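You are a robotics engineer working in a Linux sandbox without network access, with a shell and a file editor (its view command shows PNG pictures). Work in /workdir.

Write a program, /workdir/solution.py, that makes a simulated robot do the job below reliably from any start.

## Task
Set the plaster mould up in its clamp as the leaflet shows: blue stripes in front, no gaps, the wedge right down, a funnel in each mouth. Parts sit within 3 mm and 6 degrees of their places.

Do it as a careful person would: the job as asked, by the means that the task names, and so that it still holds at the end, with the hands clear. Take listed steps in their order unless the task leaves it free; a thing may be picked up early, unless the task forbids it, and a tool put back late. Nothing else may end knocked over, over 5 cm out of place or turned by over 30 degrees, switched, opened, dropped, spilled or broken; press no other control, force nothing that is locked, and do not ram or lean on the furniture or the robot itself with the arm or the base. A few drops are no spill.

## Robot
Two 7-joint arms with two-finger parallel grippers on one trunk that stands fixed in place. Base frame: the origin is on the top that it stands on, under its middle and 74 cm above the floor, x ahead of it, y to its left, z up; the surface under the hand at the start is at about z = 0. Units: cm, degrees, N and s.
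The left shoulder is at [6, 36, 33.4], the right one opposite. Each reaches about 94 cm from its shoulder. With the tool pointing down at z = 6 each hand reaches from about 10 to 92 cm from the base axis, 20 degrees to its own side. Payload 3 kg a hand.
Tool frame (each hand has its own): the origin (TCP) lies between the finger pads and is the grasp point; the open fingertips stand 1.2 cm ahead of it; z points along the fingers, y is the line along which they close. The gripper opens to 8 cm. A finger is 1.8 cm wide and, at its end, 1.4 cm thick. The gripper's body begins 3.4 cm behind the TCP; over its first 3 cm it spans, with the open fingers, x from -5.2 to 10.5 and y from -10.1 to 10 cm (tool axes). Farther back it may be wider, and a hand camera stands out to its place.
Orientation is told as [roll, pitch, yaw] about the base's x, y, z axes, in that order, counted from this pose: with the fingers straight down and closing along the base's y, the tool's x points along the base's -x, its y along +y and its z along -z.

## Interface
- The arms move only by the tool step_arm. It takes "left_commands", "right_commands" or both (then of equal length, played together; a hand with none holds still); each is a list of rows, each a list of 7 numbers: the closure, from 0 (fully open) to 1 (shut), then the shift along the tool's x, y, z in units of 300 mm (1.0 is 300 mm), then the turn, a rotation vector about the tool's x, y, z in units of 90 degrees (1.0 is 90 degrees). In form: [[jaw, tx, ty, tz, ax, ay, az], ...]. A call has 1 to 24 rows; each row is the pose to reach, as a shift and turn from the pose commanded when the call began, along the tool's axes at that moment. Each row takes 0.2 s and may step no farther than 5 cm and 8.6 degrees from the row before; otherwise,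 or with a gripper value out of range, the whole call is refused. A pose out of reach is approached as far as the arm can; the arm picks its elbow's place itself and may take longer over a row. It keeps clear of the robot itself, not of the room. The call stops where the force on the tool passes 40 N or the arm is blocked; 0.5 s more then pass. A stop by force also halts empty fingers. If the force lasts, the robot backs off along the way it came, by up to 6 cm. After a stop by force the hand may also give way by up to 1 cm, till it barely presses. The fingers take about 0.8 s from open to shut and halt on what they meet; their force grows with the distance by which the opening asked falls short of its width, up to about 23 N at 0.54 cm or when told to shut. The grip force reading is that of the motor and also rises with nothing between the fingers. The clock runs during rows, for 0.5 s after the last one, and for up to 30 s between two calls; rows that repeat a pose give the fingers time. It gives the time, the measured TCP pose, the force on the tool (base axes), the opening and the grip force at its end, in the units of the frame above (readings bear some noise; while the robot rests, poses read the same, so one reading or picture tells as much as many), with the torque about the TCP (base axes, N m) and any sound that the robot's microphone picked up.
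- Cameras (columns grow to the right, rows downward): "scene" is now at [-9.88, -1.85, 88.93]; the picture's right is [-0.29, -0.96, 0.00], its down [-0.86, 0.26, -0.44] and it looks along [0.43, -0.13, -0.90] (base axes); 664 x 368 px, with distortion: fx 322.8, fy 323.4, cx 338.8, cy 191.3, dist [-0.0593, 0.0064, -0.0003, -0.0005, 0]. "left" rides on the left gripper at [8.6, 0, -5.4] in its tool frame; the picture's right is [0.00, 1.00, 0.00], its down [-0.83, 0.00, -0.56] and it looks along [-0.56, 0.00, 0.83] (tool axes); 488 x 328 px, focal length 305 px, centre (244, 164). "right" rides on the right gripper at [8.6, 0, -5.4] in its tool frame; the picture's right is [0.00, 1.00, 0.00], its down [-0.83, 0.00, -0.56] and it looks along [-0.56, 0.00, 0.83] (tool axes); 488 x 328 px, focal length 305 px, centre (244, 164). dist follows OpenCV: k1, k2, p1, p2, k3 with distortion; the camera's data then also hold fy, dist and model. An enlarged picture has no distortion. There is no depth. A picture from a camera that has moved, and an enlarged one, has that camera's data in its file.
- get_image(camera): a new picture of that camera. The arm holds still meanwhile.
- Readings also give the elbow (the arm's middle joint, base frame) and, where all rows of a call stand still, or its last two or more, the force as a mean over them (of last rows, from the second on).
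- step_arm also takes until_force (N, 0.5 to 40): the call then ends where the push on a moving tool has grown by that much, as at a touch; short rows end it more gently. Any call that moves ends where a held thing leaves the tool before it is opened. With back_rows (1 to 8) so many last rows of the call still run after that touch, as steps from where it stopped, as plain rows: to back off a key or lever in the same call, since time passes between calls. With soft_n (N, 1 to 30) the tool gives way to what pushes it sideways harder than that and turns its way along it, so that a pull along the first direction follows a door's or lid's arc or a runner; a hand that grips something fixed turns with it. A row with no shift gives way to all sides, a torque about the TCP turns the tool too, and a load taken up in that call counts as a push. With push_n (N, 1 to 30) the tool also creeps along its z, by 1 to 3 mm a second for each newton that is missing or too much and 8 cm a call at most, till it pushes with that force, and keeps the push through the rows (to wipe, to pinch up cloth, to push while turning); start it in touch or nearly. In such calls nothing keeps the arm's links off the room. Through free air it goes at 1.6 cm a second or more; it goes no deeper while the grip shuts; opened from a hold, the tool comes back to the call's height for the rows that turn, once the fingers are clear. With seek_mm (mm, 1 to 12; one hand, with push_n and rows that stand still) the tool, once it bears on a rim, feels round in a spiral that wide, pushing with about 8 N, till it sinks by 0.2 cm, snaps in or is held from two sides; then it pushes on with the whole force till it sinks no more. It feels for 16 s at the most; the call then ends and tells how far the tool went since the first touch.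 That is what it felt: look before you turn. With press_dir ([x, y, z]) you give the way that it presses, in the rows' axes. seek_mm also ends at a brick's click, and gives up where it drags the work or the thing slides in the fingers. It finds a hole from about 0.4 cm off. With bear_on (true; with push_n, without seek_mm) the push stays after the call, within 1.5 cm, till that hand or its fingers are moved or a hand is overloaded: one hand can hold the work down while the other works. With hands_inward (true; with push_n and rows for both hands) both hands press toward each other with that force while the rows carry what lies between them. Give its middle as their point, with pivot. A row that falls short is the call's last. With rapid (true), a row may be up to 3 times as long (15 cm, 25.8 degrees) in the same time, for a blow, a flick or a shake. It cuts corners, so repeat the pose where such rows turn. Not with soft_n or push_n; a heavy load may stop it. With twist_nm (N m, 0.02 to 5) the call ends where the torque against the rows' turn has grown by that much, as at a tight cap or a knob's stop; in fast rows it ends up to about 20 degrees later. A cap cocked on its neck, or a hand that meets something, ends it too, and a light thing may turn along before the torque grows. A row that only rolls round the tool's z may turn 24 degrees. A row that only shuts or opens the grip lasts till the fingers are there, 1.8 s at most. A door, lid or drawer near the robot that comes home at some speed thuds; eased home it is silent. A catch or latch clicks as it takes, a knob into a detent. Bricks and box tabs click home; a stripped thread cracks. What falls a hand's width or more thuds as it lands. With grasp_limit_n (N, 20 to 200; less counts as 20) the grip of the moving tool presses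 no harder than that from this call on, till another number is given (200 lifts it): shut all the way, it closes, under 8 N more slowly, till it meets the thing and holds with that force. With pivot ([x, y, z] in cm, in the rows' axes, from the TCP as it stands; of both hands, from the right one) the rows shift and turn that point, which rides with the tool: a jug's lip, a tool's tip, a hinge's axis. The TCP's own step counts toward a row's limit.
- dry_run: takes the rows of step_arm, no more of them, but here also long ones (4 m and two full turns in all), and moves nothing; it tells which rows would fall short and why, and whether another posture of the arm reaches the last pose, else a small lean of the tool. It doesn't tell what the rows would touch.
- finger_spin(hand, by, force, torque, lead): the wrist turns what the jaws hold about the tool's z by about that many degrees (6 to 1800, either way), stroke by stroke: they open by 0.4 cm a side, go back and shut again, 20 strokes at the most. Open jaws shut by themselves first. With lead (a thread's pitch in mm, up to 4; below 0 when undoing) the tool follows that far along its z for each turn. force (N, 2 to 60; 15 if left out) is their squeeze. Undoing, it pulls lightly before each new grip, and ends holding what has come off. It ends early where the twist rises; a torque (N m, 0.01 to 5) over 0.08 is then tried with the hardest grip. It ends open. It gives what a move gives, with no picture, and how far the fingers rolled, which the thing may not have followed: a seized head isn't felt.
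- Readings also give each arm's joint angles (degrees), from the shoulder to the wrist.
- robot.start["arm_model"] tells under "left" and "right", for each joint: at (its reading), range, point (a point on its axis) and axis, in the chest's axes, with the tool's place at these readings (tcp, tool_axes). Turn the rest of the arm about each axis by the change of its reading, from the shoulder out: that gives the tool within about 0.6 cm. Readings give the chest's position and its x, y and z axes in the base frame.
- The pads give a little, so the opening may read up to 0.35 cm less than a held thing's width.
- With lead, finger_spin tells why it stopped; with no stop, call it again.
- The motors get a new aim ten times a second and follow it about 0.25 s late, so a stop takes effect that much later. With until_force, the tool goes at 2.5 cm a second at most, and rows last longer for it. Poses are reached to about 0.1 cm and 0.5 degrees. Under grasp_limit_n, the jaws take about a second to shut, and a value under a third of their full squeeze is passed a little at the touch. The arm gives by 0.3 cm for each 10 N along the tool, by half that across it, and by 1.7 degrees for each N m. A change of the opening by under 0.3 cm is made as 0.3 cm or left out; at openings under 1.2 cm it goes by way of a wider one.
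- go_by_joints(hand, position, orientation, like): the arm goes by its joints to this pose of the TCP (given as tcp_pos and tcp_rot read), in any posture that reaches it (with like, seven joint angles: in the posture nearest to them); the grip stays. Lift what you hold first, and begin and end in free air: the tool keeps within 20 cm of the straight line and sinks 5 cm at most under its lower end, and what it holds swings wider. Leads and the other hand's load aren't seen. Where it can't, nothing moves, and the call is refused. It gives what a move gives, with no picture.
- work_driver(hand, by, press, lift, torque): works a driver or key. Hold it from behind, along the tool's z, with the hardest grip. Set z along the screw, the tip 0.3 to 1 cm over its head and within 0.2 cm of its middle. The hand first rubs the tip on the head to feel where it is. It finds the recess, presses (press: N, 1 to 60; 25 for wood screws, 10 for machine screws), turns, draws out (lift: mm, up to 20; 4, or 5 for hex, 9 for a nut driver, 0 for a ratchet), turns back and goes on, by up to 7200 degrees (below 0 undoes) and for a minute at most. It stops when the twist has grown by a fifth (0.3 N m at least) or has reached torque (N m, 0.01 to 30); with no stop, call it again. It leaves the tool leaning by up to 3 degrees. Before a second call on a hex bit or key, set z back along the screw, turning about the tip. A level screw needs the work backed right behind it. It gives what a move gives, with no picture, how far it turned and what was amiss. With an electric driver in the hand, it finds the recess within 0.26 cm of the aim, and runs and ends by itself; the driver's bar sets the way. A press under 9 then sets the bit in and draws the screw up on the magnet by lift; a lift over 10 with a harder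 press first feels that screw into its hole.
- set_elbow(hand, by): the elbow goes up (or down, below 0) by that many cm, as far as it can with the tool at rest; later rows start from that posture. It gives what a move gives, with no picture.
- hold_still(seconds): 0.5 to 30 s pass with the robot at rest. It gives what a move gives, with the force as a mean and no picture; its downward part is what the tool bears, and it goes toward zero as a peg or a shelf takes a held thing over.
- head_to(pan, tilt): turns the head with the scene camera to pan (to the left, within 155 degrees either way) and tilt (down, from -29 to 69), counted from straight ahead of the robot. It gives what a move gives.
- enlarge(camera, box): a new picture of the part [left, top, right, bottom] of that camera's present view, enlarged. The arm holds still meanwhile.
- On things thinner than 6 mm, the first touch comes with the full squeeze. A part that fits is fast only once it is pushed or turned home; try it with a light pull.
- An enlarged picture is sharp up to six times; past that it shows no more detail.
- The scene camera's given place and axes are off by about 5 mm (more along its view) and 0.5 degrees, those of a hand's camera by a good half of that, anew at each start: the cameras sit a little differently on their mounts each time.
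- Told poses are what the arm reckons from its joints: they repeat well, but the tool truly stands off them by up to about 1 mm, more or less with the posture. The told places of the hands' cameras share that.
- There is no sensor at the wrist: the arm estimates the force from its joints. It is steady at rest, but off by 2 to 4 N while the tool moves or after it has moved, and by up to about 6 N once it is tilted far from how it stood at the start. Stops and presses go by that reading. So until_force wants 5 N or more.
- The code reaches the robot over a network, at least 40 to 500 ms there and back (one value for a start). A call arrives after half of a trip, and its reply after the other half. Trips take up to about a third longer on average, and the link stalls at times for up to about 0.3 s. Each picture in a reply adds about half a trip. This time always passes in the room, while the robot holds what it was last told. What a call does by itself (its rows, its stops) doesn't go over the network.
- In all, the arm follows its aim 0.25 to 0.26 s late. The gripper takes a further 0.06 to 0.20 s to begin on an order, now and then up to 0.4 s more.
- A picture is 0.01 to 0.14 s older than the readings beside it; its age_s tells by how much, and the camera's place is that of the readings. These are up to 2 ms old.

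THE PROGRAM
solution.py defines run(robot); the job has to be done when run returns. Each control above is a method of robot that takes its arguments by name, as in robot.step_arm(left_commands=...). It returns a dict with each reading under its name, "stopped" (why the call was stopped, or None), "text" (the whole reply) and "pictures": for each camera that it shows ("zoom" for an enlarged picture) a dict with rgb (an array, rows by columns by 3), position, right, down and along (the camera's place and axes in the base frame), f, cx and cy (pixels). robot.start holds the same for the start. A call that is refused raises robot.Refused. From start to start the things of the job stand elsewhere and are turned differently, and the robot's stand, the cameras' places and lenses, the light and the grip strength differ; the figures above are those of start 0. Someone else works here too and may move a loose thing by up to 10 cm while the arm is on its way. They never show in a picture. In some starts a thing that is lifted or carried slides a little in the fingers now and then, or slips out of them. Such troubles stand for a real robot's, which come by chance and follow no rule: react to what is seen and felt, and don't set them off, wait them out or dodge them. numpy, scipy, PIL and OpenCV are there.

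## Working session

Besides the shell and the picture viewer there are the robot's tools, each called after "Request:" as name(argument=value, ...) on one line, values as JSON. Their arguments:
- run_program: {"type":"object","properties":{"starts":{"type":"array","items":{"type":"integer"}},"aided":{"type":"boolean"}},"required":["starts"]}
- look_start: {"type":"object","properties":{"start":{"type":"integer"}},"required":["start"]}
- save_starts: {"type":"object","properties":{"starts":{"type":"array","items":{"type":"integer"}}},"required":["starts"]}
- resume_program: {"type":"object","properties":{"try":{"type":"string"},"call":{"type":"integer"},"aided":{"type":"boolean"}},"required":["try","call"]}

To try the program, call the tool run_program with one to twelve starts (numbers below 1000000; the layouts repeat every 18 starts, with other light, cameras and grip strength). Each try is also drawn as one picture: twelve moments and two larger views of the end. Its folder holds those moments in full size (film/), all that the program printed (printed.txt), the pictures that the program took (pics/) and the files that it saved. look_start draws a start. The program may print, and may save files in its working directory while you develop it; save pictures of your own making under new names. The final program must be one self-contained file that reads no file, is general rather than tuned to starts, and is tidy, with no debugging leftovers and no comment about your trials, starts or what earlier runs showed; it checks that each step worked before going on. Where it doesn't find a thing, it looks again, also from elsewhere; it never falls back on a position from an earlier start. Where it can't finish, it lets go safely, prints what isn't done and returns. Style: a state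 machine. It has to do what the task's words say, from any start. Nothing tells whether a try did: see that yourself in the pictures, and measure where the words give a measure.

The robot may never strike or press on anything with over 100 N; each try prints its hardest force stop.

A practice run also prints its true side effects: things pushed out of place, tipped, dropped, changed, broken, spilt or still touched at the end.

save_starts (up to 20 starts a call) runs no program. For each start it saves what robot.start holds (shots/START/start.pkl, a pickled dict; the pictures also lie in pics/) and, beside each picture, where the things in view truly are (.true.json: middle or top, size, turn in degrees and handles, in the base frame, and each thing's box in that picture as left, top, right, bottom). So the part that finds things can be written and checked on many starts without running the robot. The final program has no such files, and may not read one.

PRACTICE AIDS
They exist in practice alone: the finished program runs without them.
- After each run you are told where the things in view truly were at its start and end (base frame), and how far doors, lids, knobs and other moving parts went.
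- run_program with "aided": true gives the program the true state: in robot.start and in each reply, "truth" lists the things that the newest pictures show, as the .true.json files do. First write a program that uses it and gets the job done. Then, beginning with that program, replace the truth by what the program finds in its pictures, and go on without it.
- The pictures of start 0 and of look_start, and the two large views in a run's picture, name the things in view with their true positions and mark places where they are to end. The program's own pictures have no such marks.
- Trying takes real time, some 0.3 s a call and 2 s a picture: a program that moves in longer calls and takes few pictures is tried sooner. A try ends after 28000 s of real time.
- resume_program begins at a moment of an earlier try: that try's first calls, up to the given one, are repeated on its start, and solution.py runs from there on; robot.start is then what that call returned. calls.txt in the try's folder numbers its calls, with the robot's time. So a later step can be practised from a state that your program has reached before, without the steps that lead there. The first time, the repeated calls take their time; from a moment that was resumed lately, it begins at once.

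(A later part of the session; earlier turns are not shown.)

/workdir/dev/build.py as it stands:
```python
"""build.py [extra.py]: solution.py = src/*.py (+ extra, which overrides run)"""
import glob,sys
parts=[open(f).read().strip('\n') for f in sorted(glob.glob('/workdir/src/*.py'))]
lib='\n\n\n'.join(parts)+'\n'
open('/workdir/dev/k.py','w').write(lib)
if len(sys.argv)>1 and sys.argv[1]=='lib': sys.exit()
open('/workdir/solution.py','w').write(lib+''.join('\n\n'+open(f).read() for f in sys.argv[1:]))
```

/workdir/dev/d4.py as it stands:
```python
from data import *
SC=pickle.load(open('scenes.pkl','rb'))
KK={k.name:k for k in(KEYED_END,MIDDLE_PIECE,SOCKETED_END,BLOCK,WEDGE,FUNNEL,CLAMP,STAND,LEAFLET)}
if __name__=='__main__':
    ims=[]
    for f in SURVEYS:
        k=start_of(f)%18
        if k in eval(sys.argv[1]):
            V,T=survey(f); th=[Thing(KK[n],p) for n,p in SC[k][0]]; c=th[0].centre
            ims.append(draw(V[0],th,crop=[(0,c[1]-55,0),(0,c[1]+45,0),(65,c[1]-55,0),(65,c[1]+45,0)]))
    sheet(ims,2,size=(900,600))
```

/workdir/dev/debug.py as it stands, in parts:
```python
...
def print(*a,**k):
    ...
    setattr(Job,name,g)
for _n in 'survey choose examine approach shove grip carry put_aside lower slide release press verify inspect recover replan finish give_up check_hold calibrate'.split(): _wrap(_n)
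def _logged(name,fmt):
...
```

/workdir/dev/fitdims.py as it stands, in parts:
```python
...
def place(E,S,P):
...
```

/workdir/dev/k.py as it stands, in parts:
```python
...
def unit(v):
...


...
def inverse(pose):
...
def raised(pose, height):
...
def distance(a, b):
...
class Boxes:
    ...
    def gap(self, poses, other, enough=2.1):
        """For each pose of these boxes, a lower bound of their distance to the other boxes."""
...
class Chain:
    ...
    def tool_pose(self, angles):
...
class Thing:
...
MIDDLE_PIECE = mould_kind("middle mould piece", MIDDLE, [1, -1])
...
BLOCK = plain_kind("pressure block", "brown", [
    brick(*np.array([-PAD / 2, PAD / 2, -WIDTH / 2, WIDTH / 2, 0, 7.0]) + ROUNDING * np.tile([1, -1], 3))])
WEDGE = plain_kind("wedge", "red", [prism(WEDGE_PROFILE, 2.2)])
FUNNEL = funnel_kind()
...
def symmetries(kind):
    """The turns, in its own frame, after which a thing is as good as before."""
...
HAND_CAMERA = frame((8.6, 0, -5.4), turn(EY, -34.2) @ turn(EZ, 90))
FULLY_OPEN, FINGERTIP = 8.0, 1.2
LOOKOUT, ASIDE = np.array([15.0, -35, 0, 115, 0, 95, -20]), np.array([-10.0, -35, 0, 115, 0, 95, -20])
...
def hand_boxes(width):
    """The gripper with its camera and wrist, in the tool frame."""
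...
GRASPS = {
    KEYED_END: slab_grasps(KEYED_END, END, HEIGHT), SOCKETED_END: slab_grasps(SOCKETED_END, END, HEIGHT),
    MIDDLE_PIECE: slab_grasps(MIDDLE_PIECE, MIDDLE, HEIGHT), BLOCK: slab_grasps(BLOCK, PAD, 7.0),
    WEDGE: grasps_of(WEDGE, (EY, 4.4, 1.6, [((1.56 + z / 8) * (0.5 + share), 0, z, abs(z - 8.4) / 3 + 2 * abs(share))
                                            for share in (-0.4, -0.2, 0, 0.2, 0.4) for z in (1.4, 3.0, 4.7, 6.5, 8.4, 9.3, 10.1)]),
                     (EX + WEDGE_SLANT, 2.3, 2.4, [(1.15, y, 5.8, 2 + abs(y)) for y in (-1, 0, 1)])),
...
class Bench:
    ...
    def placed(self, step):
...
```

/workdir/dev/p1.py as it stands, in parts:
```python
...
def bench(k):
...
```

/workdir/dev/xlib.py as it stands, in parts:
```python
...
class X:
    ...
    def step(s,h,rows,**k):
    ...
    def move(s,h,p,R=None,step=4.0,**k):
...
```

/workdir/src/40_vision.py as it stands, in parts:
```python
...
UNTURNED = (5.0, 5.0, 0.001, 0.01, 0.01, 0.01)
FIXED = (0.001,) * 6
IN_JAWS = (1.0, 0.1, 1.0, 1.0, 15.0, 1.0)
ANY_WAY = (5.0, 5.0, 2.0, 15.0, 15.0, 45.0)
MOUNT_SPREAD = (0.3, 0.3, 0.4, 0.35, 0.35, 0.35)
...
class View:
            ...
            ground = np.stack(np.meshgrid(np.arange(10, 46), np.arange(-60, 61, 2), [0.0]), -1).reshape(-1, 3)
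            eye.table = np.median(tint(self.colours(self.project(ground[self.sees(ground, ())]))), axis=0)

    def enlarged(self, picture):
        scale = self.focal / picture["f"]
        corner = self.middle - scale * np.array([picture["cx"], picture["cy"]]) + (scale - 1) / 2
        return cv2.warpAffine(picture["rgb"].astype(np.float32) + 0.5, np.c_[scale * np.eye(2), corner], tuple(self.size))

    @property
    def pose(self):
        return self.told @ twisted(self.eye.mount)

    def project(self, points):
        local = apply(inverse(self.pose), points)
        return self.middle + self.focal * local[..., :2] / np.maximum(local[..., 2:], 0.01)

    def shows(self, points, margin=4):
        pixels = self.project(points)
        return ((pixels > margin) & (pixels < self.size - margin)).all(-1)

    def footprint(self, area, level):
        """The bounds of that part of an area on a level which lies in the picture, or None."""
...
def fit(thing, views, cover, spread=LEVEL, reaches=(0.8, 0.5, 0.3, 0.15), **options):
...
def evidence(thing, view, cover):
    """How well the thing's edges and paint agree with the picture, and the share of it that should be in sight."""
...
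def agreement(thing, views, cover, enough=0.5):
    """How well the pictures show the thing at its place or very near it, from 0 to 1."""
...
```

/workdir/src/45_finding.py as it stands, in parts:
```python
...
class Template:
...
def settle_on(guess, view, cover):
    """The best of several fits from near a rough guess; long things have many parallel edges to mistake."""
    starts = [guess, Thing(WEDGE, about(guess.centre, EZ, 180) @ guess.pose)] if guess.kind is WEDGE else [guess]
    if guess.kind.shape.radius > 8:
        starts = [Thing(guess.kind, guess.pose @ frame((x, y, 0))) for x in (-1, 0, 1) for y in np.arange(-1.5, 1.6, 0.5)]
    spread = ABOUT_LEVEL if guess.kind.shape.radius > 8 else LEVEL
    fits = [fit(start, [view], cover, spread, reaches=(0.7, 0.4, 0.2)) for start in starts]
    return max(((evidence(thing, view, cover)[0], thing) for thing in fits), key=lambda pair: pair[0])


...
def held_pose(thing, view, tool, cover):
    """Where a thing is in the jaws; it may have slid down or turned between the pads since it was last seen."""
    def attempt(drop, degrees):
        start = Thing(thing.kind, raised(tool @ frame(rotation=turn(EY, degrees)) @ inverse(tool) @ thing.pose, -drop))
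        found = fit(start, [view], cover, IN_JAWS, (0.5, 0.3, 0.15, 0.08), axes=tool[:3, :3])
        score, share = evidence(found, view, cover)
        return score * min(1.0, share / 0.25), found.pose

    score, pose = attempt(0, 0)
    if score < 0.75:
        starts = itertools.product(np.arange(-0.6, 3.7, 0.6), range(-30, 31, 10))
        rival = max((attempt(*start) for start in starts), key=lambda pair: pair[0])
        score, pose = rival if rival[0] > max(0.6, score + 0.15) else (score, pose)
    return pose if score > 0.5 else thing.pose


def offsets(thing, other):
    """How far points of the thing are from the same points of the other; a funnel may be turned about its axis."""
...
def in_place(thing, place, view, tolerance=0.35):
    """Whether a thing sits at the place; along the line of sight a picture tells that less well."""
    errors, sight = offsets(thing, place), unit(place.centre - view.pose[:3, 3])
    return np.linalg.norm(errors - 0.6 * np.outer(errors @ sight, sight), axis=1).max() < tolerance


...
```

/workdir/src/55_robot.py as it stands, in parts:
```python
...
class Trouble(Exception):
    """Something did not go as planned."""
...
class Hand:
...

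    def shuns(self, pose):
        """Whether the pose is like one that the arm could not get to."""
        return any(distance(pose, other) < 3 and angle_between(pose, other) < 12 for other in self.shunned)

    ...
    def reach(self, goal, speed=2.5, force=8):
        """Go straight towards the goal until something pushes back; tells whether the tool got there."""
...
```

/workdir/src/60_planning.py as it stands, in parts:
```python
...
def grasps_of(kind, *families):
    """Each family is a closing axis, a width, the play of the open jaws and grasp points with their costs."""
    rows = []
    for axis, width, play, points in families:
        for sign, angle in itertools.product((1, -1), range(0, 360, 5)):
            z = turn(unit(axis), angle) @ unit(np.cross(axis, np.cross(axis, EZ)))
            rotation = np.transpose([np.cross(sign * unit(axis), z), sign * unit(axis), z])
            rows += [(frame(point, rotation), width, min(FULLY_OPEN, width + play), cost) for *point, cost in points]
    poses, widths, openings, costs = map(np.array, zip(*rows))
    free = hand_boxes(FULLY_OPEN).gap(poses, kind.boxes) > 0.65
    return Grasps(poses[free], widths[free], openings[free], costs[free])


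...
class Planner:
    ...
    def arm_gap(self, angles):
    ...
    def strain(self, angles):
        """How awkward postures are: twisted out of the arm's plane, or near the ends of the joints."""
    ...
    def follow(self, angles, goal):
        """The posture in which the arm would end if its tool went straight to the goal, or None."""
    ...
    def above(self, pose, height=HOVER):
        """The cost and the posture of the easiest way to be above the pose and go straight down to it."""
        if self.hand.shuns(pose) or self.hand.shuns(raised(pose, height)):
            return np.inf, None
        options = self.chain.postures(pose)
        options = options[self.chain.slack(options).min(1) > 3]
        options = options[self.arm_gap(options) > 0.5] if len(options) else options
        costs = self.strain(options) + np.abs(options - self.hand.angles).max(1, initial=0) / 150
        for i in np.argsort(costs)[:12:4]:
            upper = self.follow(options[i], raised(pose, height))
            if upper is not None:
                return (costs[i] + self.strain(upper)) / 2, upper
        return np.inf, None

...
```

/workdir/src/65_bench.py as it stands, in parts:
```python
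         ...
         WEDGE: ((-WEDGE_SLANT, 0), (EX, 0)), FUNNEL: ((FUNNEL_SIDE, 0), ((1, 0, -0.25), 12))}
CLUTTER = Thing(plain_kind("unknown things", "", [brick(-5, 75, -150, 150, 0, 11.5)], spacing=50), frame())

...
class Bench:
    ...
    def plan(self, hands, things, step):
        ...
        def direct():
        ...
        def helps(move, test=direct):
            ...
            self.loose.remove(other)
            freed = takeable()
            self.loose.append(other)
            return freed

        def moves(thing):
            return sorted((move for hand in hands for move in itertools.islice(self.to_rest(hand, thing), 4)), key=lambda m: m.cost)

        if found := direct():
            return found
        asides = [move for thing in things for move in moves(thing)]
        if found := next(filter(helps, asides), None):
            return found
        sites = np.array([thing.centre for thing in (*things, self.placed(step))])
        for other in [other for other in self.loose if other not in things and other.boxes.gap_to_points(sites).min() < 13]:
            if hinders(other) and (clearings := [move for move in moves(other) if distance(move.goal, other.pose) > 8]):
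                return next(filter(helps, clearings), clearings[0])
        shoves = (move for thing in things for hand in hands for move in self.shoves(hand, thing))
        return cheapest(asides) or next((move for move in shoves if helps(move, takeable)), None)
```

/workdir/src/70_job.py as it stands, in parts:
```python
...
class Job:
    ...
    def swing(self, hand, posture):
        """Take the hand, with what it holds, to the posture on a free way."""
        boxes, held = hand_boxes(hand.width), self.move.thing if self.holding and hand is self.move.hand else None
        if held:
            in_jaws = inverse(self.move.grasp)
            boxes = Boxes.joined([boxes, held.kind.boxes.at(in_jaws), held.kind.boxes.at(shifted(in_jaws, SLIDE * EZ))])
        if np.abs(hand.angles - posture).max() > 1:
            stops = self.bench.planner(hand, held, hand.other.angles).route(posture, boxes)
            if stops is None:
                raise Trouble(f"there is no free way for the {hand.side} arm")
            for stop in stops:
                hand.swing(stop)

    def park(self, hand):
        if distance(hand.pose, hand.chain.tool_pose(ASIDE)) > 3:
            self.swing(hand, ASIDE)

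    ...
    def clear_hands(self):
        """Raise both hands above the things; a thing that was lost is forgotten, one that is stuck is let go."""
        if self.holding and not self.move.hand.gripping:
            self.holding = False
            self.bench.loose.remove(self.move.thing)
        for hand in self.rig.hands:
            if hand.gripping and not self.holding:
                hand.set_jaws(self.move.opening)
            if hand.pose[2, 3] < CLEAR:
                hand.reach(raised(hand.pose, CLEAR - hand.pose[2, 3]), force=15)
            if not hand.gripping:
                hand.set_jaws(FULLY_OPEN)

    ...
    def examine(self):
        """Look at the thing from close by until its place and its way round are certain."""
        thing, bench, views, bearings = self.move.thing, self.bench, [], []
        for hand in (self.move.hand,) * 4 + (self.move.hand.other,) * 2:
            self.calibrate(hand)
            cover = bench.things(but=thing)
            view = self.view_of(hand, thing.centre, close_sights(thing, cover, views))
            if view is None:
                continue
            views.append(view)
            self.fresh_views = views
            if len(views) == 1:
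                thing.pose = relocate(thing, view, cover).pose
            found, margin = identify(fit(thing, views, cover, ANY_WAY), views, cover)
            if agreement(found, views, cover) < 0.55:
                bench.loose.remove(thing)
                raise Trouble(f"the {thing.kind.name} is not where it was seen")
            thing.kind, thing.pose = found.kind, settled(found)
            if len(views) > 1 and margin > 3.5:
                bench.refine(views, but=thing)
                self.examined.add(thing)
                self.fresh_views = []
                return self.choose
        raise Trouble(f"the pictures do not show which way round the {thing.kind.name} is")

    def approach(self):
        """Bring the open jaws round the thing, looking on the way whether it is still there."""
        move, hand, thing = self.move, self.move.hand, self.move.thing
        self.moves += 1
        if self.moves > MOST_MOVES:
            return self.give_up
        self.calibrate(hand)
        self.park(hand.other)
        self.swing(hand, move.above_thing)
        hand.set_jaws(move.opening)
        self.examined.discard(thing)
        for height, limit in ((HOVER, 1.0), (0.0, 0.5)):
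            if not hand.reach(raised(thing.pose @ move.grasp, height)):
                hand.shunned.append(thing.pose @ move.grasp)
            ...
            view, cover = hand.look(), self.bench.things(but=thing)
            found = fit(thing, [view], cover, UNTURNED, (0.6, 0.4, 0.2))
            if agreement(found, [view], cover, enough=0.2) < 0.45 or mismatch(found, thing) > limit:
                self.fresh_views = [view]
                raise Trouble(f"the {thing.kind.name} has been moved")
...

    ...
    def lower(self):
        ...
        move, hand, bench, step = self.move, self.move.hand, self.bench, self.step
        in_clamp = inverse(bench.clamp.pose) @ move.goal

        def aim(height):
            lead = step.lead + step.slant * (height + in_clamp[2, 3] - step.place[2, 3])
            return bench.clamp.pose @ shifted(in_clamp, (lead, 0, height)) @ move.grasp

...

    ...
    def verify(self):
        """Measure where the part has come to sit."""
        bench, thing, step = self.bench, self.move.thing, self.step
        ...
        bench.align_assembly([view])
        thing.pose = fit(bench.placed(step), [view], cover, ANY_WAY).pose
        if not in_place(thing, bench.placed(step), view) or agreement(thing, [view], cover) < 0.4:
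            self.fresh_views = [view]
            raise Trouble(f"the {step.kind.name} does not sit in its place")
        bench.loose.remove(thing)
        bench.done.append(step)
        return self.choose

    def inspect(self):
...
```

```bash
cd /workdir && cat > dev/ed.py <<'E'
def ed(p,*pairs):
    p='/workdir/'+p; s=open(p).read()
    for a,b in zip(pairs[::2],pairs[1::2]):
        assert s.count(a)==1,(p,s.count(a),a); s=s.replace(a,b)
    open(p,'w').write(s)
E
cd dev && python3 - <<'E'
from ed import ed
ed('src/60_planning.py',
'''    free = hand_boxes(FULLY_OPEN).gap(poses, kind.boxes) > 0.65
''','''    across_sight = unit(np.cross(kind.shape.centre - (poses @ HAND_CAMERA)[:, :3, 3], poses[:, :3, 1]))
    end_on = np.maximum(0, 0.5 - np.ptp(across_sight @ kind.shape.corners.T, axis=1) / (2 * kind.shape.radius))
    free = hand_boxes(FULLY_OPEN).gap(poses, kind.boxes) > 0.65
''','costs[free])','(costs + 25 * end_on)[free])',
'''    """Each family is a closing axis, a width, the play of the open jaws and grasp points with their costs."""''',
'''    """Each family is a closing axis, a width, the play of the open jaws and grasp points with their costs.

    It costs more if the hand's camera then sees the thing end-on and cannot tell how it turns in the jaws.
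    """''',
'''        options = options[self.arm_gap(options) > 0.5] if len(options) else options
        costs = self.strain(options) + np.abs(options - self.hand.angles).max(1, initial=0) / 150
        for i in np.argsort(costs)[:12:4]:
            upper = self.follow(options[i], raised(pose, height))
            if upper is not None:
                return (costs[i] + self.strain(upper)) / 2, upper
''','''        gaps = self.arm_gap(options) if len(options) else np.zeros(0)
        options, gaps = options[gaps > 0.5], gaps[gaps > 0.5]
        costs = self.strain(options) + np.abs(options - self.hand.angles).max(1, initial=0) / 150 + np.maximum(0, 4 - gaps) / 2
        for i in np.argsort(costs)[:12:4]:
            upper = self.follow(options[i], raised(pose, height))
            if upper is not None:
                return (costs[i] + self.strain(upper)) / 2 + np.maximum(0, 4 - self.arm_gap(upper)), upper
''')
ed('src/40_vision.py','''IN_JAWS = (1.0, 0.1, 1.0, 1.0, 15.0, 1.0)
''','''SLID_IN_JAWS = (1.0, 0.1, 1.0, 0.01, 0.01, 0.01)
TURNED_IN_JAWS = (1.0, 0.1, 1.0, 1.0, 15.0, 1.0)
''')
ed('src/45_finding.py','def attempt(drop, degrees):','def attempt(drop, degrees, spread=TURNED_IN_JAWS):',
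'cover, IN_JAWS,','cover, spread,',
'''    score, pose = attempt(0, 0)
''','''    (score, pose), turned = attempt(0, 0, SLID_IN_JAWS), attempt(0, 0)
    score, pose = turned if turned[0] > score + 0.04 else (score, pose)
''',
'''    errors, sight = offsets(thing, place), unit(place.centre - view.pose[:3, 3])
    return np.linalg.norm(errors - 0.6 * np.outer(errors @ sight, sight), axis=1).max() < tolerance
''','''    errors = np.array([offsets(Thing(thing.kind, thing.pose @ symmetry), place) for symmetry in symmetries(thing.kind)])
    sight = unit(place.centre - view.pose[:3, 3])
    return np.linalg.norm(errors - 0.6 * (errors @ sight)[..., None] * sight, axis=2).max(1).min() < tolerance
''')
ed('src/55_robot.py','''    def shuns(self, pose):''','''    @property
    def astray(self):
        """How far the tool is from its place at the side."""
        return distance(self.pose, self.chain.tool_pose(ASIDE))

    def shuns(self, pose):''')
ed('src/70_job.py',
'if distance(hand.pose, hand.chain.tool_pose(ASIDE)) > 3:','if hand.astray > 3:',
'''        for hand in self.rig.hands:
            self.swing(hand, LOOKOUT)''','''        for hand in sorted(self.rig.hands, key=lambda hand: -hand.astray):
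            self.swing(hand, LOOKOUT)''',
'''            if stops is None:
''','''            if stops is None:
                if hand.pose[2, 3] < 40:
                    hand.reach(raised(hand.pose, 4))
''',
'''                self.fresh_views = []
                return self.choose
''','''                self.fresh_views = []
                seated = thing.kind is self.step.kind and in_place(thing, bench.placed(self.step), view)
                return self.tick_off if seated else self.choose
''',
'''            found = fit(thing, [view], cover, UNTURNED, (0.6, 0.4, 0.2))
''','''            if evidence(thing, view, cover)[1] < 0.1:
                continue
            found = fit(thing, [view], cover, UNTURNED, (0.6, 0.4, 0.2))
''',
'''            lead = step.lead + step.slant * (height + in_clamp[2, 3] - step.place[2, 3])''',
'''            lead = step.lead + slant * (height + in_clamp[2, 3] - step.place[2, 3])''',
'''        in_clamp = inverse(bench.clamp.pose) @ move.goal
''','''        in_clamp, slant = inverse(bench.clamp.pose) @ move.goal, step.slant * (1 + self.setbacks % 2)
''',
'''        """Measure where the part has come to sit."""''','''        """Measure where the part has come to sit; if one picture leaves a doubt, it is examined."""''',
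'''        thing.pose = fit(bench.placed(step), [view], cover, ANY_WAY).pose
        if not in_place(thing, bench.placed(step), view) or agreement(thing, [view], cover) < 0.4:
            self.fresh_views = [view]
            raise Trouble(f"the {step.kind.name} does not sit in its place")
        bench.loose.remove(thing)
        bench.done.append(step)
        return self.choose
''','''        thing.pose = bench.placed(step).pose
        found = fit(thing, [view], cover, ANY_WAY)
        return self.tick_off if in_place(found, thing, view) and agreement(found, [view], cover) > 0.4 else self.examine

    def tick_off(self):
        self.bench.loose.remove(self.move.thing)
        self.bench.done.append(self.step)
        return self.choose
''')
ed('dev/debug.py',"verify inspect","verify tick_off inspect")
E
cd .. && python3 dev/build.py dev/debug.py && cd dev && time python3 p1.py
```

```text
 0 [miR6.8/40 [ 21 -44]->[ 42 -50]]miR1.4/5 prL7.1/0 28s
 1 soR5.1/15 [weL5.6/12 [ 25 -24]->[49 26]]weR11.3/33 41s
 2 [prL3.3/10 [45 -2]->[ 32 -24]]miL8.9/25 [weL7.9/40 [31 -8]->[40 32]]prL4.2/0 weL8.0/45 70s
 3 prL7.6/0 25s
 4 miR6.1/40 miR14.0/35 weR9.4/53 fuL5.7/15 fuL6.5/15 fuR9.4/10 fuR8.5/35 30s
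 5 prL5.8/5 weL11.1/43 fuL9.6/40 13s
 6 [prR3.7/30 [ 24 -46]->[36 21]]prR4.3/0 [weL2.6/7 [ 27 -24]->[50 22]]weL10.7/53 34s
 7 miL9.3/20 prL7.1/10 13s
 8 weL17.2/28 26s
 9 [prL6.3/10 [ 27 -35]->[34 17]]prL7.2/0 fuL5.2/15 39s
11 miR5.7/25 [prL9.5/0 [ 17 -18]->[ 26 -26]]prL5.0/5 20s
13 keL5.8/10 miL11.0/40 [weL4.0/18 [ 33 -28]->[ 34 -27]][weL3.6/7 [ 29 -29]->[38 28]]weR14.9/28 47s
14 miL6.3/5 [weR7.5/40 [ 24 -16]->[23 26]][miL6.9/25 [ 14 -21]->[42 18]]miL1.7/5 soR8.6/30 [prL4.8/20 [ 22 -27]->[42 18]]prL4.3/0 weL7.1/53 80s
16 [weL6.4/17 [ 21 -24]->[50 29]]weL10.5/43 fuR6.8/17 38s
real	4m16.873s
user	7m53.061s
sys	0m25.910s
```

```bash
cd /workdir/dev && cat > t3.py <<'E'
from p1 import *
for kind,z0,x0 in((WEDGE,9.3,0.27),(WEDGE,8.4,1.3),(BLOCK,5.5,0),(MIDDLE_PIECE,5.7,0),(FUNNEL,3.2,0)):
    g=GRASPS[kind]; m=(abs(g.poses[:,2,3]-z0)<.01)&(abs(g.poses[:,0,3]-x0)<.05)&(abs(g.poses[:,1,1])>.99)
    print(kind.name,z0)
    for s in(1,-1):
        k=m&(g.poses[:,1,1]*s>0); a=np.degrees(np.arctan2(g.poses[k,0,2],-g.poses[k,2,2])); o=np.argsort(a)
        print('  ',s,' '.join(f'{x:.0f}:{c:.1f}' for x,c in list(zip(a[o],g.costs[k][o]))[::2] if abs(x)<75))
E
python3 t3.py
```

```text
wedge 9.3
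   1 -50:3.6 -40:1.1 -30:1.1 -20:1.1 -10:1.1 0:1.1 10:1.1 20:1.1 30:1.1 40:1.1 50:1.1 60:1.1 70:1.1
   -1 -50:1.1 -40:1.1 -30:1.1 -20:1.1 -10:1.1 0:1.1 10:1.1 20:1.9 30:4.5 40:7.1 50:7.5 60:5.1 70:2.6
wedge 8.4
   1 -70:5.8 -60:6.4 -50:3.9 -40:1.1 -30:0.0 -20:0.0 -10:0.0 0:0.0 10:0.0 20:0.0 30:0.0 40:0.0 50:0.0 60:0.0 70:0.0
   -1 -65:0.0 -55:0.0 -45:0.0 -35:0.0 -25:0.0 -15:0.0 -5:0.0 5:0.0 15:0.0 25:0.1 35:2.8 45:5.6 55:6.4 65:4.1
pressure block 5.5
   1 -70:4.2 -60:6.9 -50:5.4 -40:2.8 -30:0.4 -20:0.3 -10:0.3 0:0.3 10:0.3 20:0.3 30:0.3 40:0.3 50:0.3 60:0.3 70:0.3
   -1 -65:0.3 -55:0.3 -45:0.3 -35:0.3 -25:0.3 -15:0.3 -5:0.3 5:0.3 15:0.3 25:0.3 35:1.5 45:4.0 55:6.7 65:5.6
middle mould piece 5.7
   1 -20:0.0 -10:0.0 0:0.0 10:0.0 20:0.0
   -1 -20:0.0 -10:0.0 0:0.0 10:0.0 20:0.0
funnel 3.2
   1 -65:0.0 -55:0.0 -45:0.0 -35:0.0 -25:0.0 -15:0.0 -5:0.0 5:0.0 15:0.0 25:0.0 35:0.0 45:0.0 55:0.0 65:0.0
   -1 -65:0.0 -55:0.0 -45:0.0 -35:0.0 -25:0.0 -15:0.0 -5:0.0 5:0.0 15:0.0 25:0.0 35:0.0 45:0.0 55:0.0 65:0.0
```

```bash
cd /workdir/dev && python3 - <<'E'
from ed import ed
ed('src/65_bench.py','''        if found := direct():
            return found
        asides = [move for thing in things for move in moves(thing)]
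        if found := next(filter(helps, asides), None):
            return found
''','''        found = direct()
        if found and found.cost < FAIR:
            return found
        asides, ways = [move for thing in things for move in moves(thing)], [(found.cost, found)] if found else []
        for move in asides:
            if sequel := helps(move):
                ways.append((move.cost / 2 + sequel.cost + 2, move))
                if sequel.cost < FAIR:
                    break
        if ways:
            return min(ways, key=lambda way: way[0])[1]
''','''CLUTTER = ''','''FAIR = 12  # a transfer that costs less is not worth a search for a detour
CLUTTER = ''')
E
cd .. && python3 dev/build.py dev/debug.py && cd dev && time python3 p1.py "[8,13,4]"
```

```text
 8 [weL4.2/3 [ 26 -20]->[51 25]]weR11.7/23 39s
13 keL5.8/10 miL11.0/40 [weL4.0/18 [ 33 -28]->[ 34 -27]][weL3.6/2 [ 29 -29]->[38 20]]weL7.2/53 40s
 4 miR6.1/40 [miR5.9/40 [ 11 -52]->[ 42 -16]]miR1.4/5 weR9.4/53 fuL5.7/15 fuL6.5/15 fuR9.4/10 fuR8.5/35 42s
real	1m22.909s
user	1m55.430s
sys	0m6.421s
```

Request:
run_program(starts=[1,2,4,5,6,7,8,14,16,12], aided=true)

```text
start 1: the program ran to its end; ended at 961 s after 564 calls; force stops 0; side effects: gm funnel4 is still touched; picture: runs/018_start1/film.png
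truly, at the start (base frame, cm): keyed mould end middle [15.5, -5.4, 3.9], turned 35.0 degrees; middle mould piece middle [31.7, -32.9, 3.9], turned 130.0 degrees; middle mould piece middle [35.4, 22.2, 3.9], turned 25.0 degrees; middle mould piece middle [40.0, -37.0, 3.9], turned 99.0 degrees; socketed mould end middle [20.2, 26.0, 3.9], turned -2.0 degrees; pressure block middle [50.0, -34.8, 3.5], turned 111.0 degrees; red wedge middle [25.3, -24.0, 0.8], turned -178.0 degrees; slip funnel middle [25.8, 11.7, 2.0], turned 5.0 degrees; slip funnel middle [27.5, -2.1, 2.9], turned -90.0 degrees; slip funnel middle [27.5, -6.7, 2.9], turned -90.0 degrees; slip funnel middle [27.5, -11.3, 2.9], turned -90.0 degrees; leaflet middle [55.8, -4.1, 13.3], turned -85.0 degrees; large fountain dish middle [34.5, 49.5, 1.3], turned -90.0 degrees; middle fountain dish middle [48.5, 54.5, 1.3], turned -90.0 degrees
truly, at the end (base frame, cm): keyed mould end middle [39.5, 3.9, 5.1], turned -90.0 degrees; middle mould piece middle [39.5, -3.9, 5.1], turned -90.0 degrees; middle mould piece middle [39.5, 0.3, 5.1], turned -90.0 degrees; middle mould piece middle [39.5, -8.1, 5.1], turned -90.0 degrees; socketed mould end middle [39.5, -11.5, 5.1], turned -90.0 degrees; pressure block middle [39.5, -14.0, 4.7], turned 90.0 degrees; red wedge middle [39.8, -16.5, 6.4], turned -90.0 degrees; slip funnel middle [31.8, 12.2, 1.4], turned 3.0 degrees; slip funnel middle [27.5, -2.1, 2.9], turned -90.0 degrees; slip funnel middle [27.5, -6.7, 2.9], turned -90.0 degrees; slip funnel middle [39.2, 2.9, 11.0], turned 172.0 degrees; leaflet middle [55.8, -4.1, 13.3], turned -85.0 degrees; funnel stand middle [27.5, -6.8, 1.1], turned -90.0 degrees
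LOOP
calls 564 done 7 troubles 6 moves 11 real 1111s |6:wedge has been moved.x1 |7:funnel has been moved.x1 |7:funnel does not go down into its place.x5

start 2: the program ran to its end; ended at 874 s after 511 calls; force stops 0; side effects: none; picture: runs/018_start2/film.png
truly, at the start (base frame, cm): keyed mould end middle [24.8, 24.3, 3.9], turned -155.0 degrees; middle mould piece middle [17.5, -21.7, 3.9], turned 170.0 degrees; middle mould piece middle [27.3, 33.1, 3.9], turned 73.0 degrees; middle mould piece middle [44.4, -31.9, 3.9], turned -137.0 degrees; socketed mould end middle [46.1, 20.3, 3.9], turned -1.0 degrees; pressure block middle [45.4, -1.7, 3.5], turned -11.0 degrees; red wedge middle [30.6, -8.5, 5.7], turned -69.0 degrees; slip funnel middle [23.9, 9.2, 2.9], turned -69.0 degrees; slip funnel middle [25.5, 4.9, 2.9], turned -69.0 degrees; slip funnel middle [27.1, 0.6, 2.9], turned -69.0 degrees; slip funnel middle [28.8, -3.7, 2.9], turned -69.0 degrees; leaflet middle [61.0, 6.6, 13.3], turned -87.0 degrees; middle fountain dish middle [48.5, 64.5, 1.3], turned -90.0 degrees; large fountain dish middle [34.5, 59.5, 1.3], turned -90.0 degrees
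truly, at the end (base frame, cm): keyed mould end middle [39.4, 13.9, 5.1], turned -90.0 degrees; middle mould piece middle [39.5, 1.9, 5.1], turned -90.0 degrees; middle mould piece middle [39.5, 6.1, 5.1], turned -90.0 degrees; middle mould piece middle [39.5, 10.3, 5.1], turned -90.0 degrees; socketed mould end middle [39.5, -1.6, 5.1], turned -90.0 degrees; pressure block middle [39.5, -4.1, 4.7], turned -90.0 degrees; red wedge middle [39.4, -6.5, 6.4], turned -90.0 degrees; slip funnel middle [39.5, 8.4, 9.7], turned -179.0 degrees; slip funnel middle [39.4, 12.6, 9.7], turned -20.0 degrees; slip funnel middle [39.5, 4.1, 9.7], turned 51.0 degrees; slip funnel middle [39.5, -0.1, 9.7], turned -152.0 degrees
calls 511 done 11 troubles 0 moves 11 real 956s

start 4: the program ran to its end; ended at 616 s after 404 calls; force stops 0; side effects: none; picture: runs/018_start4/film.png
truly, at the start (base frame, cm): keyed mould end middle [45.1, -41.5, 3.9], turned 177.0 degrees; middle mould piece middle [20.3, -74.4, 3.9], turned 15.0 degrees; middle mould piece middle [12.6, -15.5, 3.9], turned 25.0 degrees; middle mould piece middle [10.9, -52.0, 3.9], turned 116.0 degrees; socketed mould end middle [50.1, -31.9, 3.9], turned -169.0 degrees; pressure block middle [40.9, -81.6, 3.5], turned -131.0 degrees; red wedge middle [38.5, -71.3, 0.8], turned -126.0 degrees; slip funnel middle [22.9, -29.7, 2.9], turned -76.0 degrees; slip funnel middle [24.1, -34.2, 2.9], turned -76.0 degrees; slip funnel middle [25.2, -38.6, 2.9], turned -76.0 degrees; slip funnel middle [26.4, -43.1, 2.9], turned -76.0 degrees; middle fountain dish middle [48.5, 14.5, 1.3], turned -90.0 degrees; large fountain dish middle [34.5, 9.5, 1.3], turned -90.0 degrees; leaflet middle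 [64.9, 32.0, 13.3], turned -90.0 degrees; bud spout middle [26.5, 18.0, 1.9], turned 90.0 degrees; blue underglaze pot middle [17.5, -107.8, 2.3], turned -100.0 degrees
truly, at the end (base frame, cm): keyed mould end middle [39.5, -36.0, 5.1], turned -90.0 degrees; middle mould piece middle [39.5, -39.6, 5.1], turned -90.0 degrees; middle mould piece middle [39.5, -43.8, 5.1], turned -90.0 degrees; middle mould piece middle [39.5, -48.0, 5.1], turned -90.0 degrees; socketed mould end middle [50.1, -31.9, 3.9], turned -169.0 degrees; slip funnel middle [22.9, -29.7, 2.9], turned -76.0 degrees; slip funnel middle [24.1, -34.2, 2.9], turned -76.0 degrees; slip funnel middle [25.2, -38.6, 2.9], turned -76.0 degrees; slip funnel middle [26.4, -43.1, 2.9], turned -76.0 degrees; leaflet middle [64.9, -44.1, 13.3], turned -91.0 degrees; funnel stand middle [25.2, -38.7, 1.1], turned -76.0 degrees; large fountain dish middle [34.5, 9.5, 1.3], turned -90.0 degrees
LOOP
calls 404 done 4 troubles 4 moves 10 real 683s |4:socketed mould end has been moved.x5

start 5: the program ran to its end; ended at 992 s after 558 calls; force stops 0; side effects: gm funnel2 is still touched; picture: runs/018_start5/film.png
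truly, at the start (base frame, cm): keyed mould end middle [45.8, 19.8, 3.9], turned -180.0 degrees; middle mould piece middle [16.8, -8.1, 3.9], turned -42.0 degrees; middle mould piece middle [49.7, 4.3, 3.9], turned -170.0 degrees; middle mould piece middle [47.7, -27.5, 3.9], turned -60.0 degrees; socketed mould end middle [49.6, -6.2, 3.9], turned 42.0 degrees; pressure block middle [38.4, -37.9, 3.5], turned 58.0 degrees; red wedge middle [30.8, -25.3, 0.8], turned 138.0 degrees; slip funnel middle [31.2, 11.3, 2.9], turned -96.0 degrees; slip funnel middle [30.7, 6.7, 2.9], turned -96.0 degrees; slip funnel middle [30.2, 2.2, 2.9], turned -96.0 degrees; slip funnel middle [29.7, -2.4, 2.9], turned -96.0 degrees; leaflet middle [64.3, 1.6, 13.3], turned -91.0 degrees; funnel stand middle [30.2, 2.1, 1.1], turned -96.0 degrees
truly, at the end (base frame, cm): keyed mould end middle [39.5, 4.0, 5.1], turned -90.0 degrees; middle mould piece middle [39.5, 0.3, 5.1], turned -90.0 degrees; middle mould piece middle [39.5, -8.1, 5.1], turned -90.0 degrees; middle mould piece middle [39.5, -3.9, 5.1], turned -90.0 degrees; socketed mould end middle [39.5, -11.5, 5.1], turned -90.0 degrees; pressure block middle [39.5, -14.0, 4.7], turned -90.0 degrees; red wedge middle [39.1, -16.5, 6.4], turned -90.0 degrees; slip funnel middle [39.5, 2.5, 9.7], turned -46.0 degrees; slip funnel middle [39.5, -1.3, 11.0], turned -122.0 degrees; slip funnel middle [30.2, 2.2, 2.9], turned -96.0 degrees; slip funnel middle [29.7, -2.4, 2.9], turned -96.0 degrees; funnel stand middle [30.2, 2.1, 1.1], turned -96.0 degrees; leaflet middle [64.3, 1.6, 13.3], turned -91.0 degrees
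LOOP
calls 558 done 8 troubles 8 moves 9 real 1113s |7:funnel does not go down into its place.x4 |8:funnel does not go down into its place.x5

start 6: the program ran to its end; ended at 1072 s after 665 calls; force stops 0; side effects: gm funnel4 is still touched; picture: runs/018_start6/film.png
truly, at the start (base frame, cm): keyed mould end middle [33.1, 15.3, 3.9], turned 29.0 degrees; middle mould piece middle [16.6, -17.9, 3.9], turned 76.0 degrees; middle mould piece middle [44.9, 28.7, 3.9], turned 30.0 degrees; middle mould piece middle [31.6, -35.2, 3.9], turned 13.0 degrees; socketed mould end middle [34.7, 25.7, 3.9], turned -151.0 degrees; pressure block middle [24.2, -46.4, 3.5], turned 152.0 degrees; red wedge middle [26.8, -24.4, 0.8], turned 52.0 degrees; slip funnel middle [24.9, 5.2, 2.9], turned -77.0 degrees; slip funnel middle [26.0, 0.7, 2.9], turned -77.0 degrees; slip funnel middle [27.0, -3.8, 2.9], turned -77.0 degrees; slip funnel middle [28.1, -8.3, 2.9], turned -77.0 degrees; leaflet middle [61.5, -18.4, 13.3], turned -100.0 degrees; middle fountain dish middle [48.5, 54.5, 1.3], turned -90.0 degrees; large fountain dish middle [34.5, 49.5, 1.3], turned -90.0 degrees; leaflet middle [64.8, 72.0, 13.3], turned -90.0 degrees; funnel stand middle [27.0, -3.8, 1.1], turned -77.0 degrees
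truly, at the end (base frame, cm): keyed mould end middle [39.5, 4.0, 5.1], turned -90.0 degrees; middle mould piece middle [39.4, -8.1, 5.1], turned -90.0 degrees; middle mould piece middle [39.4, -3.9, 5.1], turned -90.0 degrees; middle mould piece middle [39.5, 0.4, 5.1], turned -90.0 degrees; socketed mould end middle [39.5, -11.6, 5.1], turned -90.0 degrees; pressure block middle [39.5, -14.1, 4.7], turned -90.0 degrees; red wedge middle [39.7, -16.5, 6.4], turned -90.0 degrees; slip funnel middle [39.5, 2.6, 9.7], turned -18.0 degrees; slip funnel middle [39.4, -6.0, 9.7], turned 36.0 degrees; slip funnel middle [39.4, -1.8, 9.7], turned 39.0 degrees; slip funnel middle [39.5, -10.4, 11.0], turned 14.0 degrees; funnel stand middle [27.0, -3.8, 1.1], turned -77.0 degrees; leaflet middle [61.5, -18.4, 13.3], turned -100.0 degrees
LOOP
calls 665 done 10 troubles 6 moves 14 real 1223s |1:middle mould piece has been moved.x1 |7:funnel slid in jaws.x1 |10:funnel does not go down into its place.x5

start 7: the program ran to its end; ended at 1023 s after 628 calls; force stops 0; side effects: gm funnel4 is still touched; picture: runs/018_start7/film.png
truly, at the start (base frame, cm): keyed mould end middle [36.8, 12.5, 3.9], turned -173.0 degrees; middle mould piece middle [24.5, -3.4, 3.9], turned 9.0 degrees; middle mould piece middle [48.4, 4.0, 3.9], turned 44.0 degrees; middle mould piece middle [20.2, -38.8, 3.9], turned -8.0 degrees; socketed mould end middle [28.5, 24.8, 3.9], turned -97.0 degrees; pressure block middle [50.1, -26.0, 3.5], turned -106.0 degrees; red wedge middle [30.9, -35.0, 5.7], turned -87.0 degrees; slip funnel middle [29.6, 9.4, 2.0], turned -25.0 degrees; slip funnel middle [30.3, -20.8, 2.9], turned -87.0 degrees; slip funnel middle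 [30.5, -25.4, 2.9], turned -87.0 degrees; slip funnel middle [30.7, -30.0, 2.9], turned -87.0 degrees; leaflet middle [64.8, -7.2, 13.3], turned -90.0 degrees; funnel stand middle [30.5, -25.4, 1.1], turned -87.0 degrees
truly, at the end (base frame, cm): keyed mould end middle [39.5, -1.0, 5.1], turned -90.0 degrees; middle mould piece middle [39.5, -4.7, 5.1], turned -90.0 degrees; middle mould piece middle [39.4, -8.9, 5.1], turned -90.0 degrees; middle mould piece middle [39.5, -13.1, 5.1], turned -90.0 degrees; socketed mould end middle [39.5, -16.6, 5.1], turned -90.0 degrees; pressure block middle [39.5, -19.1, 4.7], turned -90.0 degrees; red wedge middle [39.5, -21.5, 6.4], turned -90.0 degrees; slip funnel middle [29.6, 9.4, 2.0], turned -25.0 degrees; slip funnel middle [39.4, -6.8, 9.7], turned -55.0 degrees; slip funnel middle [39.4, -2.5, 9.7], turned -69.0 degrees; slip funnel middle [39.4, -11.2, 11.0], turned -22.0 degrees; funnel stand middle [30.5, -25.4, 1.1], turned -87.0 degrees; leaflet middle [64.8, -7.2, 13.3], turned -90.0 degrees
LOOP
calls 628 done 9 troubles 8 moves 12 real 1141s |0:keyed mould end slid in jaws.x2 |4:right arm was stopped on its way: stopped (right hand): held thing lefx1 |8:funnel slid in jaws.x1 |9:funnel does not go down into its place.x5

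start 8: the program ran to its end; ended at 1100 s after 646 calls; force stops 0; side effects: none; picture: runs/018_start8/film.png
truly, at the start (base frame, cm): keyed mould end middle [20.6, -4.9, 3.9], turned 175.0 degrees; middle mould piece middle [28.7, -30.6, 3.9], turned 82.0 degrees; middle mould piece middle [21.1, 8.6, 3.9], turned 108.0 degrees; middle mould piece middle [44.2, -36.5, 3.9], turned 40.0 degrees; socketed mould end middle [50.6, -7.3, 3.9], turned -179.0 degrees; pressure block middle [18.9, -15.7, 3.5], turned 4.0 degrees; red wedge middle [26.1, -19.7, 3.0], turned 106.0 degrees; slip funnel middle [29.5, 0.9, 2.9], turned -95.0 degrees; slip funnel middle [29.1, -3.7, 2.9], turned -95.0 degrees; slip funnel middle [28.7, -8.3, 2.9], turned -95.0 degrees; slip funnel middle [28.5, -12.8, 2.9], turned -96.0 degrees; leaflet middle [65.2, -9.2, 13.3], turned -90.0 degrees; funnel stand middle [28.7, -8.3, 1.1], turned -95.0 degrees; shipping label middle [43.5, -75.8, 7.5], turned -90.0 degrees
truly, at the end (base frame, cm): keyed mould end middle [39.5, 4.0, 5.1], turned -90.0 degrees; middle mould piece middle [39.5, -8.1, 5.1], turned -90.0 degrees; middle mould piece middle [39.5, 0.4, 5.1], turned -90.0 degrees; middle mould piece middle [39.4, -3.8, 5.1], turned -90.0 degrees; socketed mould end middle [39.5, -11.5, 5.1], turned -90.0 degrees; pressure block middle [39.5, -14.0, 4.7], turned -90.0 degrees; red wedge middle [39.7, -16.5, 6.4], turned -90.0 degrees; slip funnel middle [39.4, -5.9, 9.7], turned -42.0 degrees; slip funnel middle [39.5, -10.1, 9.7], turned 176.0 degrees; slip funnel middle [39.5, -1.6, 9.7], turned -58.0 degrees; slip funnel middle [39.4, 2.6, 9.7], turned -158.0 degrees
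calls 646 done 11 troubles 2 moves 14 real 1167s |1:hand met something on its way to middle mould piece.x1 |10:funnel does not go down into its place.x1

start 14: the program ran to its end; ended at 410 s after 250 calls; force stops 0; side effects: none; picture: runs/018_start14/film.png
truly, at the start (base frame, cm): keyed mould end middle [38.6, 13.6, 3.9], turned -125.0 degrees; middle mould piece middle [14.0, -20.9, 3.9], turned -161.0 degrees; middle mould piece middle [11.0, -6.0, 3.9], turned 174.0 degrees; middle mould piece middle [31.1, -37.4, 3.9], turned -60.0 degrees; socketed mould end middle [14.4, 1.2, 3.9], turned 71.0 degrees; pressure block middle [22.4, -27.3, 3.5], turned -79.0 degrees; red wedge middle [23.5, -16.3, 5.7], turned -89.0 degrees; slip funnel middle [15.8, 7.7, 2.0], turned -79.0 degrees; slip funnel middle [23.3, -2.1, 2.9], turned -89.0 degrees; slip funnel middle [23.4, -6.7, 2.9], turned -89.0 degrees; slip funnel middle [23.4, -11.3, 2.9], turned -89.0 degrees; leaflet middle [55.7, -14.9, 13.3], turned -92.0 degrees
truly, at the end (base frame, cm): keyed mould end middle [38.6, 13.6, 3.9], turned -125.0 degrees; middle mould piece middle [14.0, -20.9, 3.9], turned -161.0 degrees; middle mould piece middle [11.0, -6.0, 3.9], turned 174.0 degrees; middle mould piece middle [31.1, -37.4, 3.9], turned -60.0 degrees; socketed mould end middle [14.4, 1.2, 3.9], turned 71.0 degrees; pressure block middle [22.4, -27.3, 3.5], turned -79.0 degrees; red wedge middle [23.5, -16.3, 5.7], turned -89.0 degrees; slip funnel middle [15.8, 7.7, 2.0], turned -79.0 degrees; slip funnel middle [23.3, -2.1, 2.9], turned -89.0 degrees; slip funnel middle [23.4, -6.7, 2.9], turned -89.0 degrees; slip funnel middle [23.4, -11.3, 2.9], turned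 -89.0 degrees; funnel stand middle [23.4, -6.7, 1.1], turned -89.0 degrees; leaflet middle [55.7, -14.9, 13.3], turned -92.0 degrees; large fountain dish middle [29.5, 49.5, 1.3], turned -90.0 degrees; middle fountain dish middle [43.5, 54.5, 1.3], turned -90.0 degrees
LOOP
calls 250 done 0 troubles 4 moves 5 real 485s |0:keyed mould end has been moved.x5

start 16: the program ran to its end; ended at 955 s after 632 calls; force stops 0; side effects: none; picture: runs/018_start16/film.png
truly, at the start (base frame, cm): keyed mould end middle [48.9, 21.2, 3.9], turned 131.0 degrees; middle mould piece middle [28.3, -40.7, 3.9], turned -132.0 degrees; middle mould piece middle [24.9, 15.3, 3.9], turned 175.0 degrees; middle mould piece middle [48.4, -27.7, 3.9], turned 56.0 degrees; socketed mould end middle [49.5, 10.9, 3.9], turned -20.0 degrees; pressure block middle [18.0, -13.1, 3.5], turned 30.0 degrees; red wedge middle [21.1, -24.3, 0.8], turned 176.0 degrees; slip funnel middle [23.6, 8.8, 1.4], turned 60.0 degrees; slip funnel middle [26.4, -1.8, 2.9], turned -84.0 degrees; slip funnel middle [26.9, -6.4, 2.9], turned -84.0 degrees; slip funnel middle [27.4, -11.0, 2.9], turned -84.0 degrees; leaflet middle [64.2, -8.8, 13.3], turned -90.0 degrees; middle fountain dish middle [48.5, 54.5, 1.3], turned -90.0 degrees; large fountain dish middle [34.5, 49.5, 1.3], turned -90.0 degrees
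truly, at the end (base frame, cm): keyed mould end middle [39.4, 3.9, 5.1], turned -90.0 degrees; middle mould piece middle [39.5, -8.1, 5.1], turned -90.0 degrees; middle mould piece middle [39.5, -3.9, 5.1], turned -90.0 degrees; middle mould piece middle [39.5, 0.3, 5.1], turned -90.0 degrees; socketed mould end middle [39.5, -11.5, 5.1], turned -90.0 degrees; pressure block middle [39.5, -14.1, 4.7], turned 91.0 degrees; red wedge middle [47.4, -13.1, 3.3], turned -51.0 degrees; slip funnel middle [23.6, 8.8, 1.4], turned 60.0 degrees; slip funnel middle [26.4, -1.8, 2.9], turned -84.0 degrees; slip funnel middle [26.9, -6.4, 2.9], turned -84.0 degrees; slip funnel middle [27.4, -11.0, 2.9], turned -84.0 degrees; funnel stand middle [26.9, -6.4, 1.1], turned -84.0 degrees
LOOP
calls 632 done 6 troubles 7 moves 10 real 997s |1:middle mould piece is not where it was seen.x1 |6:go_by_joints was refused: it found no way there; nothing moved.x1 |6:wedge is not where it was seen.x1 |6:there is no way to take wedge.x5

start 12: the program ran to its end; ended at 666 s after 440 calls; force stops 0; side effects: none; picture: runs/018_start12/film.png
truly, at the start (base frame, cm): keyed mould end middle [33.8, 38.1, 3.9], turned 164.0 degrees; middle mould piece middle [48.7, -5.1, 3.9], turned -160.0 degrees; middle mould piece middle [29.5, 19.9, 3.9], turned -62.0 degrees; middle mould piece middle [33.7, -32.7, 3.9], turned -74.0 degrees; socketed mould end middle [13.5, 4.7, 3.9], turned 122.0 degrees; pressure block middle [46.6, -21.1, 3.5], turned -48.0 degrees; red wedge middle [24.6, -21.6, 0.8], turned -138.0 degrees; slip funnel middle [27.5, 7.5, 2.9], turned -90.0 degrees; slip funnel middle [27.5, 2.9, 2.9], turned -90.0 degrees; slip funnel middle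 [27.5, -1.7, 2.9], turned -90.0 degrees; slip funnel middle [27.5, -6.3, 2.9], turned -90.0 degrees; leaflet middle [64.1, -1.5, 13.3], turned -91.0 degrees; large fountain dish middle [34.5, 54.5, 1.3], turned -90.0 degrees; funnel stand middle [27.5, -1.7, 1.1], turned -90.0 degrees; middle fountain dish middle [48.5, 59.5, 1.3], turned -90.0 degrees
truly, at the end (base frame, cm): keyed mould end middle [39.4, 8.9, 5.1], turned -90.0 degrees; middle mould piece middle [39.4, 5.3, 5.1], turned -90.0 degrees; middle mould piece middle [39.5, -3.1, 5.1], turned -90.0 degrees; middle mould piece middle [39.4, 1.1, 5.1], turned -90.0 degrees; socketed mould end middle [39.5, -6.5, 5.1], turned -89.0 degrees; pressure block middle [37.7, -18.3, 1.4], turned -104.0 degrees; red wedge middle [24.6, -21.6, 0.8], turned -138.0 degrees; slip funnel middle [27.5, 7.5, 2.9], turned -90.0 degrees; slip funnel middle [27.5, 2.9, 2.9], turned -90.0 degrees; slip funnel middle [27.5, -1.7, 2.9], turned -90.0 degrees; slip funnel middle [27.5, -6.3, 2.9], turned -90.0 degrees; funnel stand middle [27.5, -1.7, 1.1], turned -90.0 degrees
LOOP
calls 440 done 5 troubles 5 moves 7 real 795s |5:left arm was stopped on its way: stopped (left hand): held thing left x1 |5:there is no way to take pressure block.x5
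```

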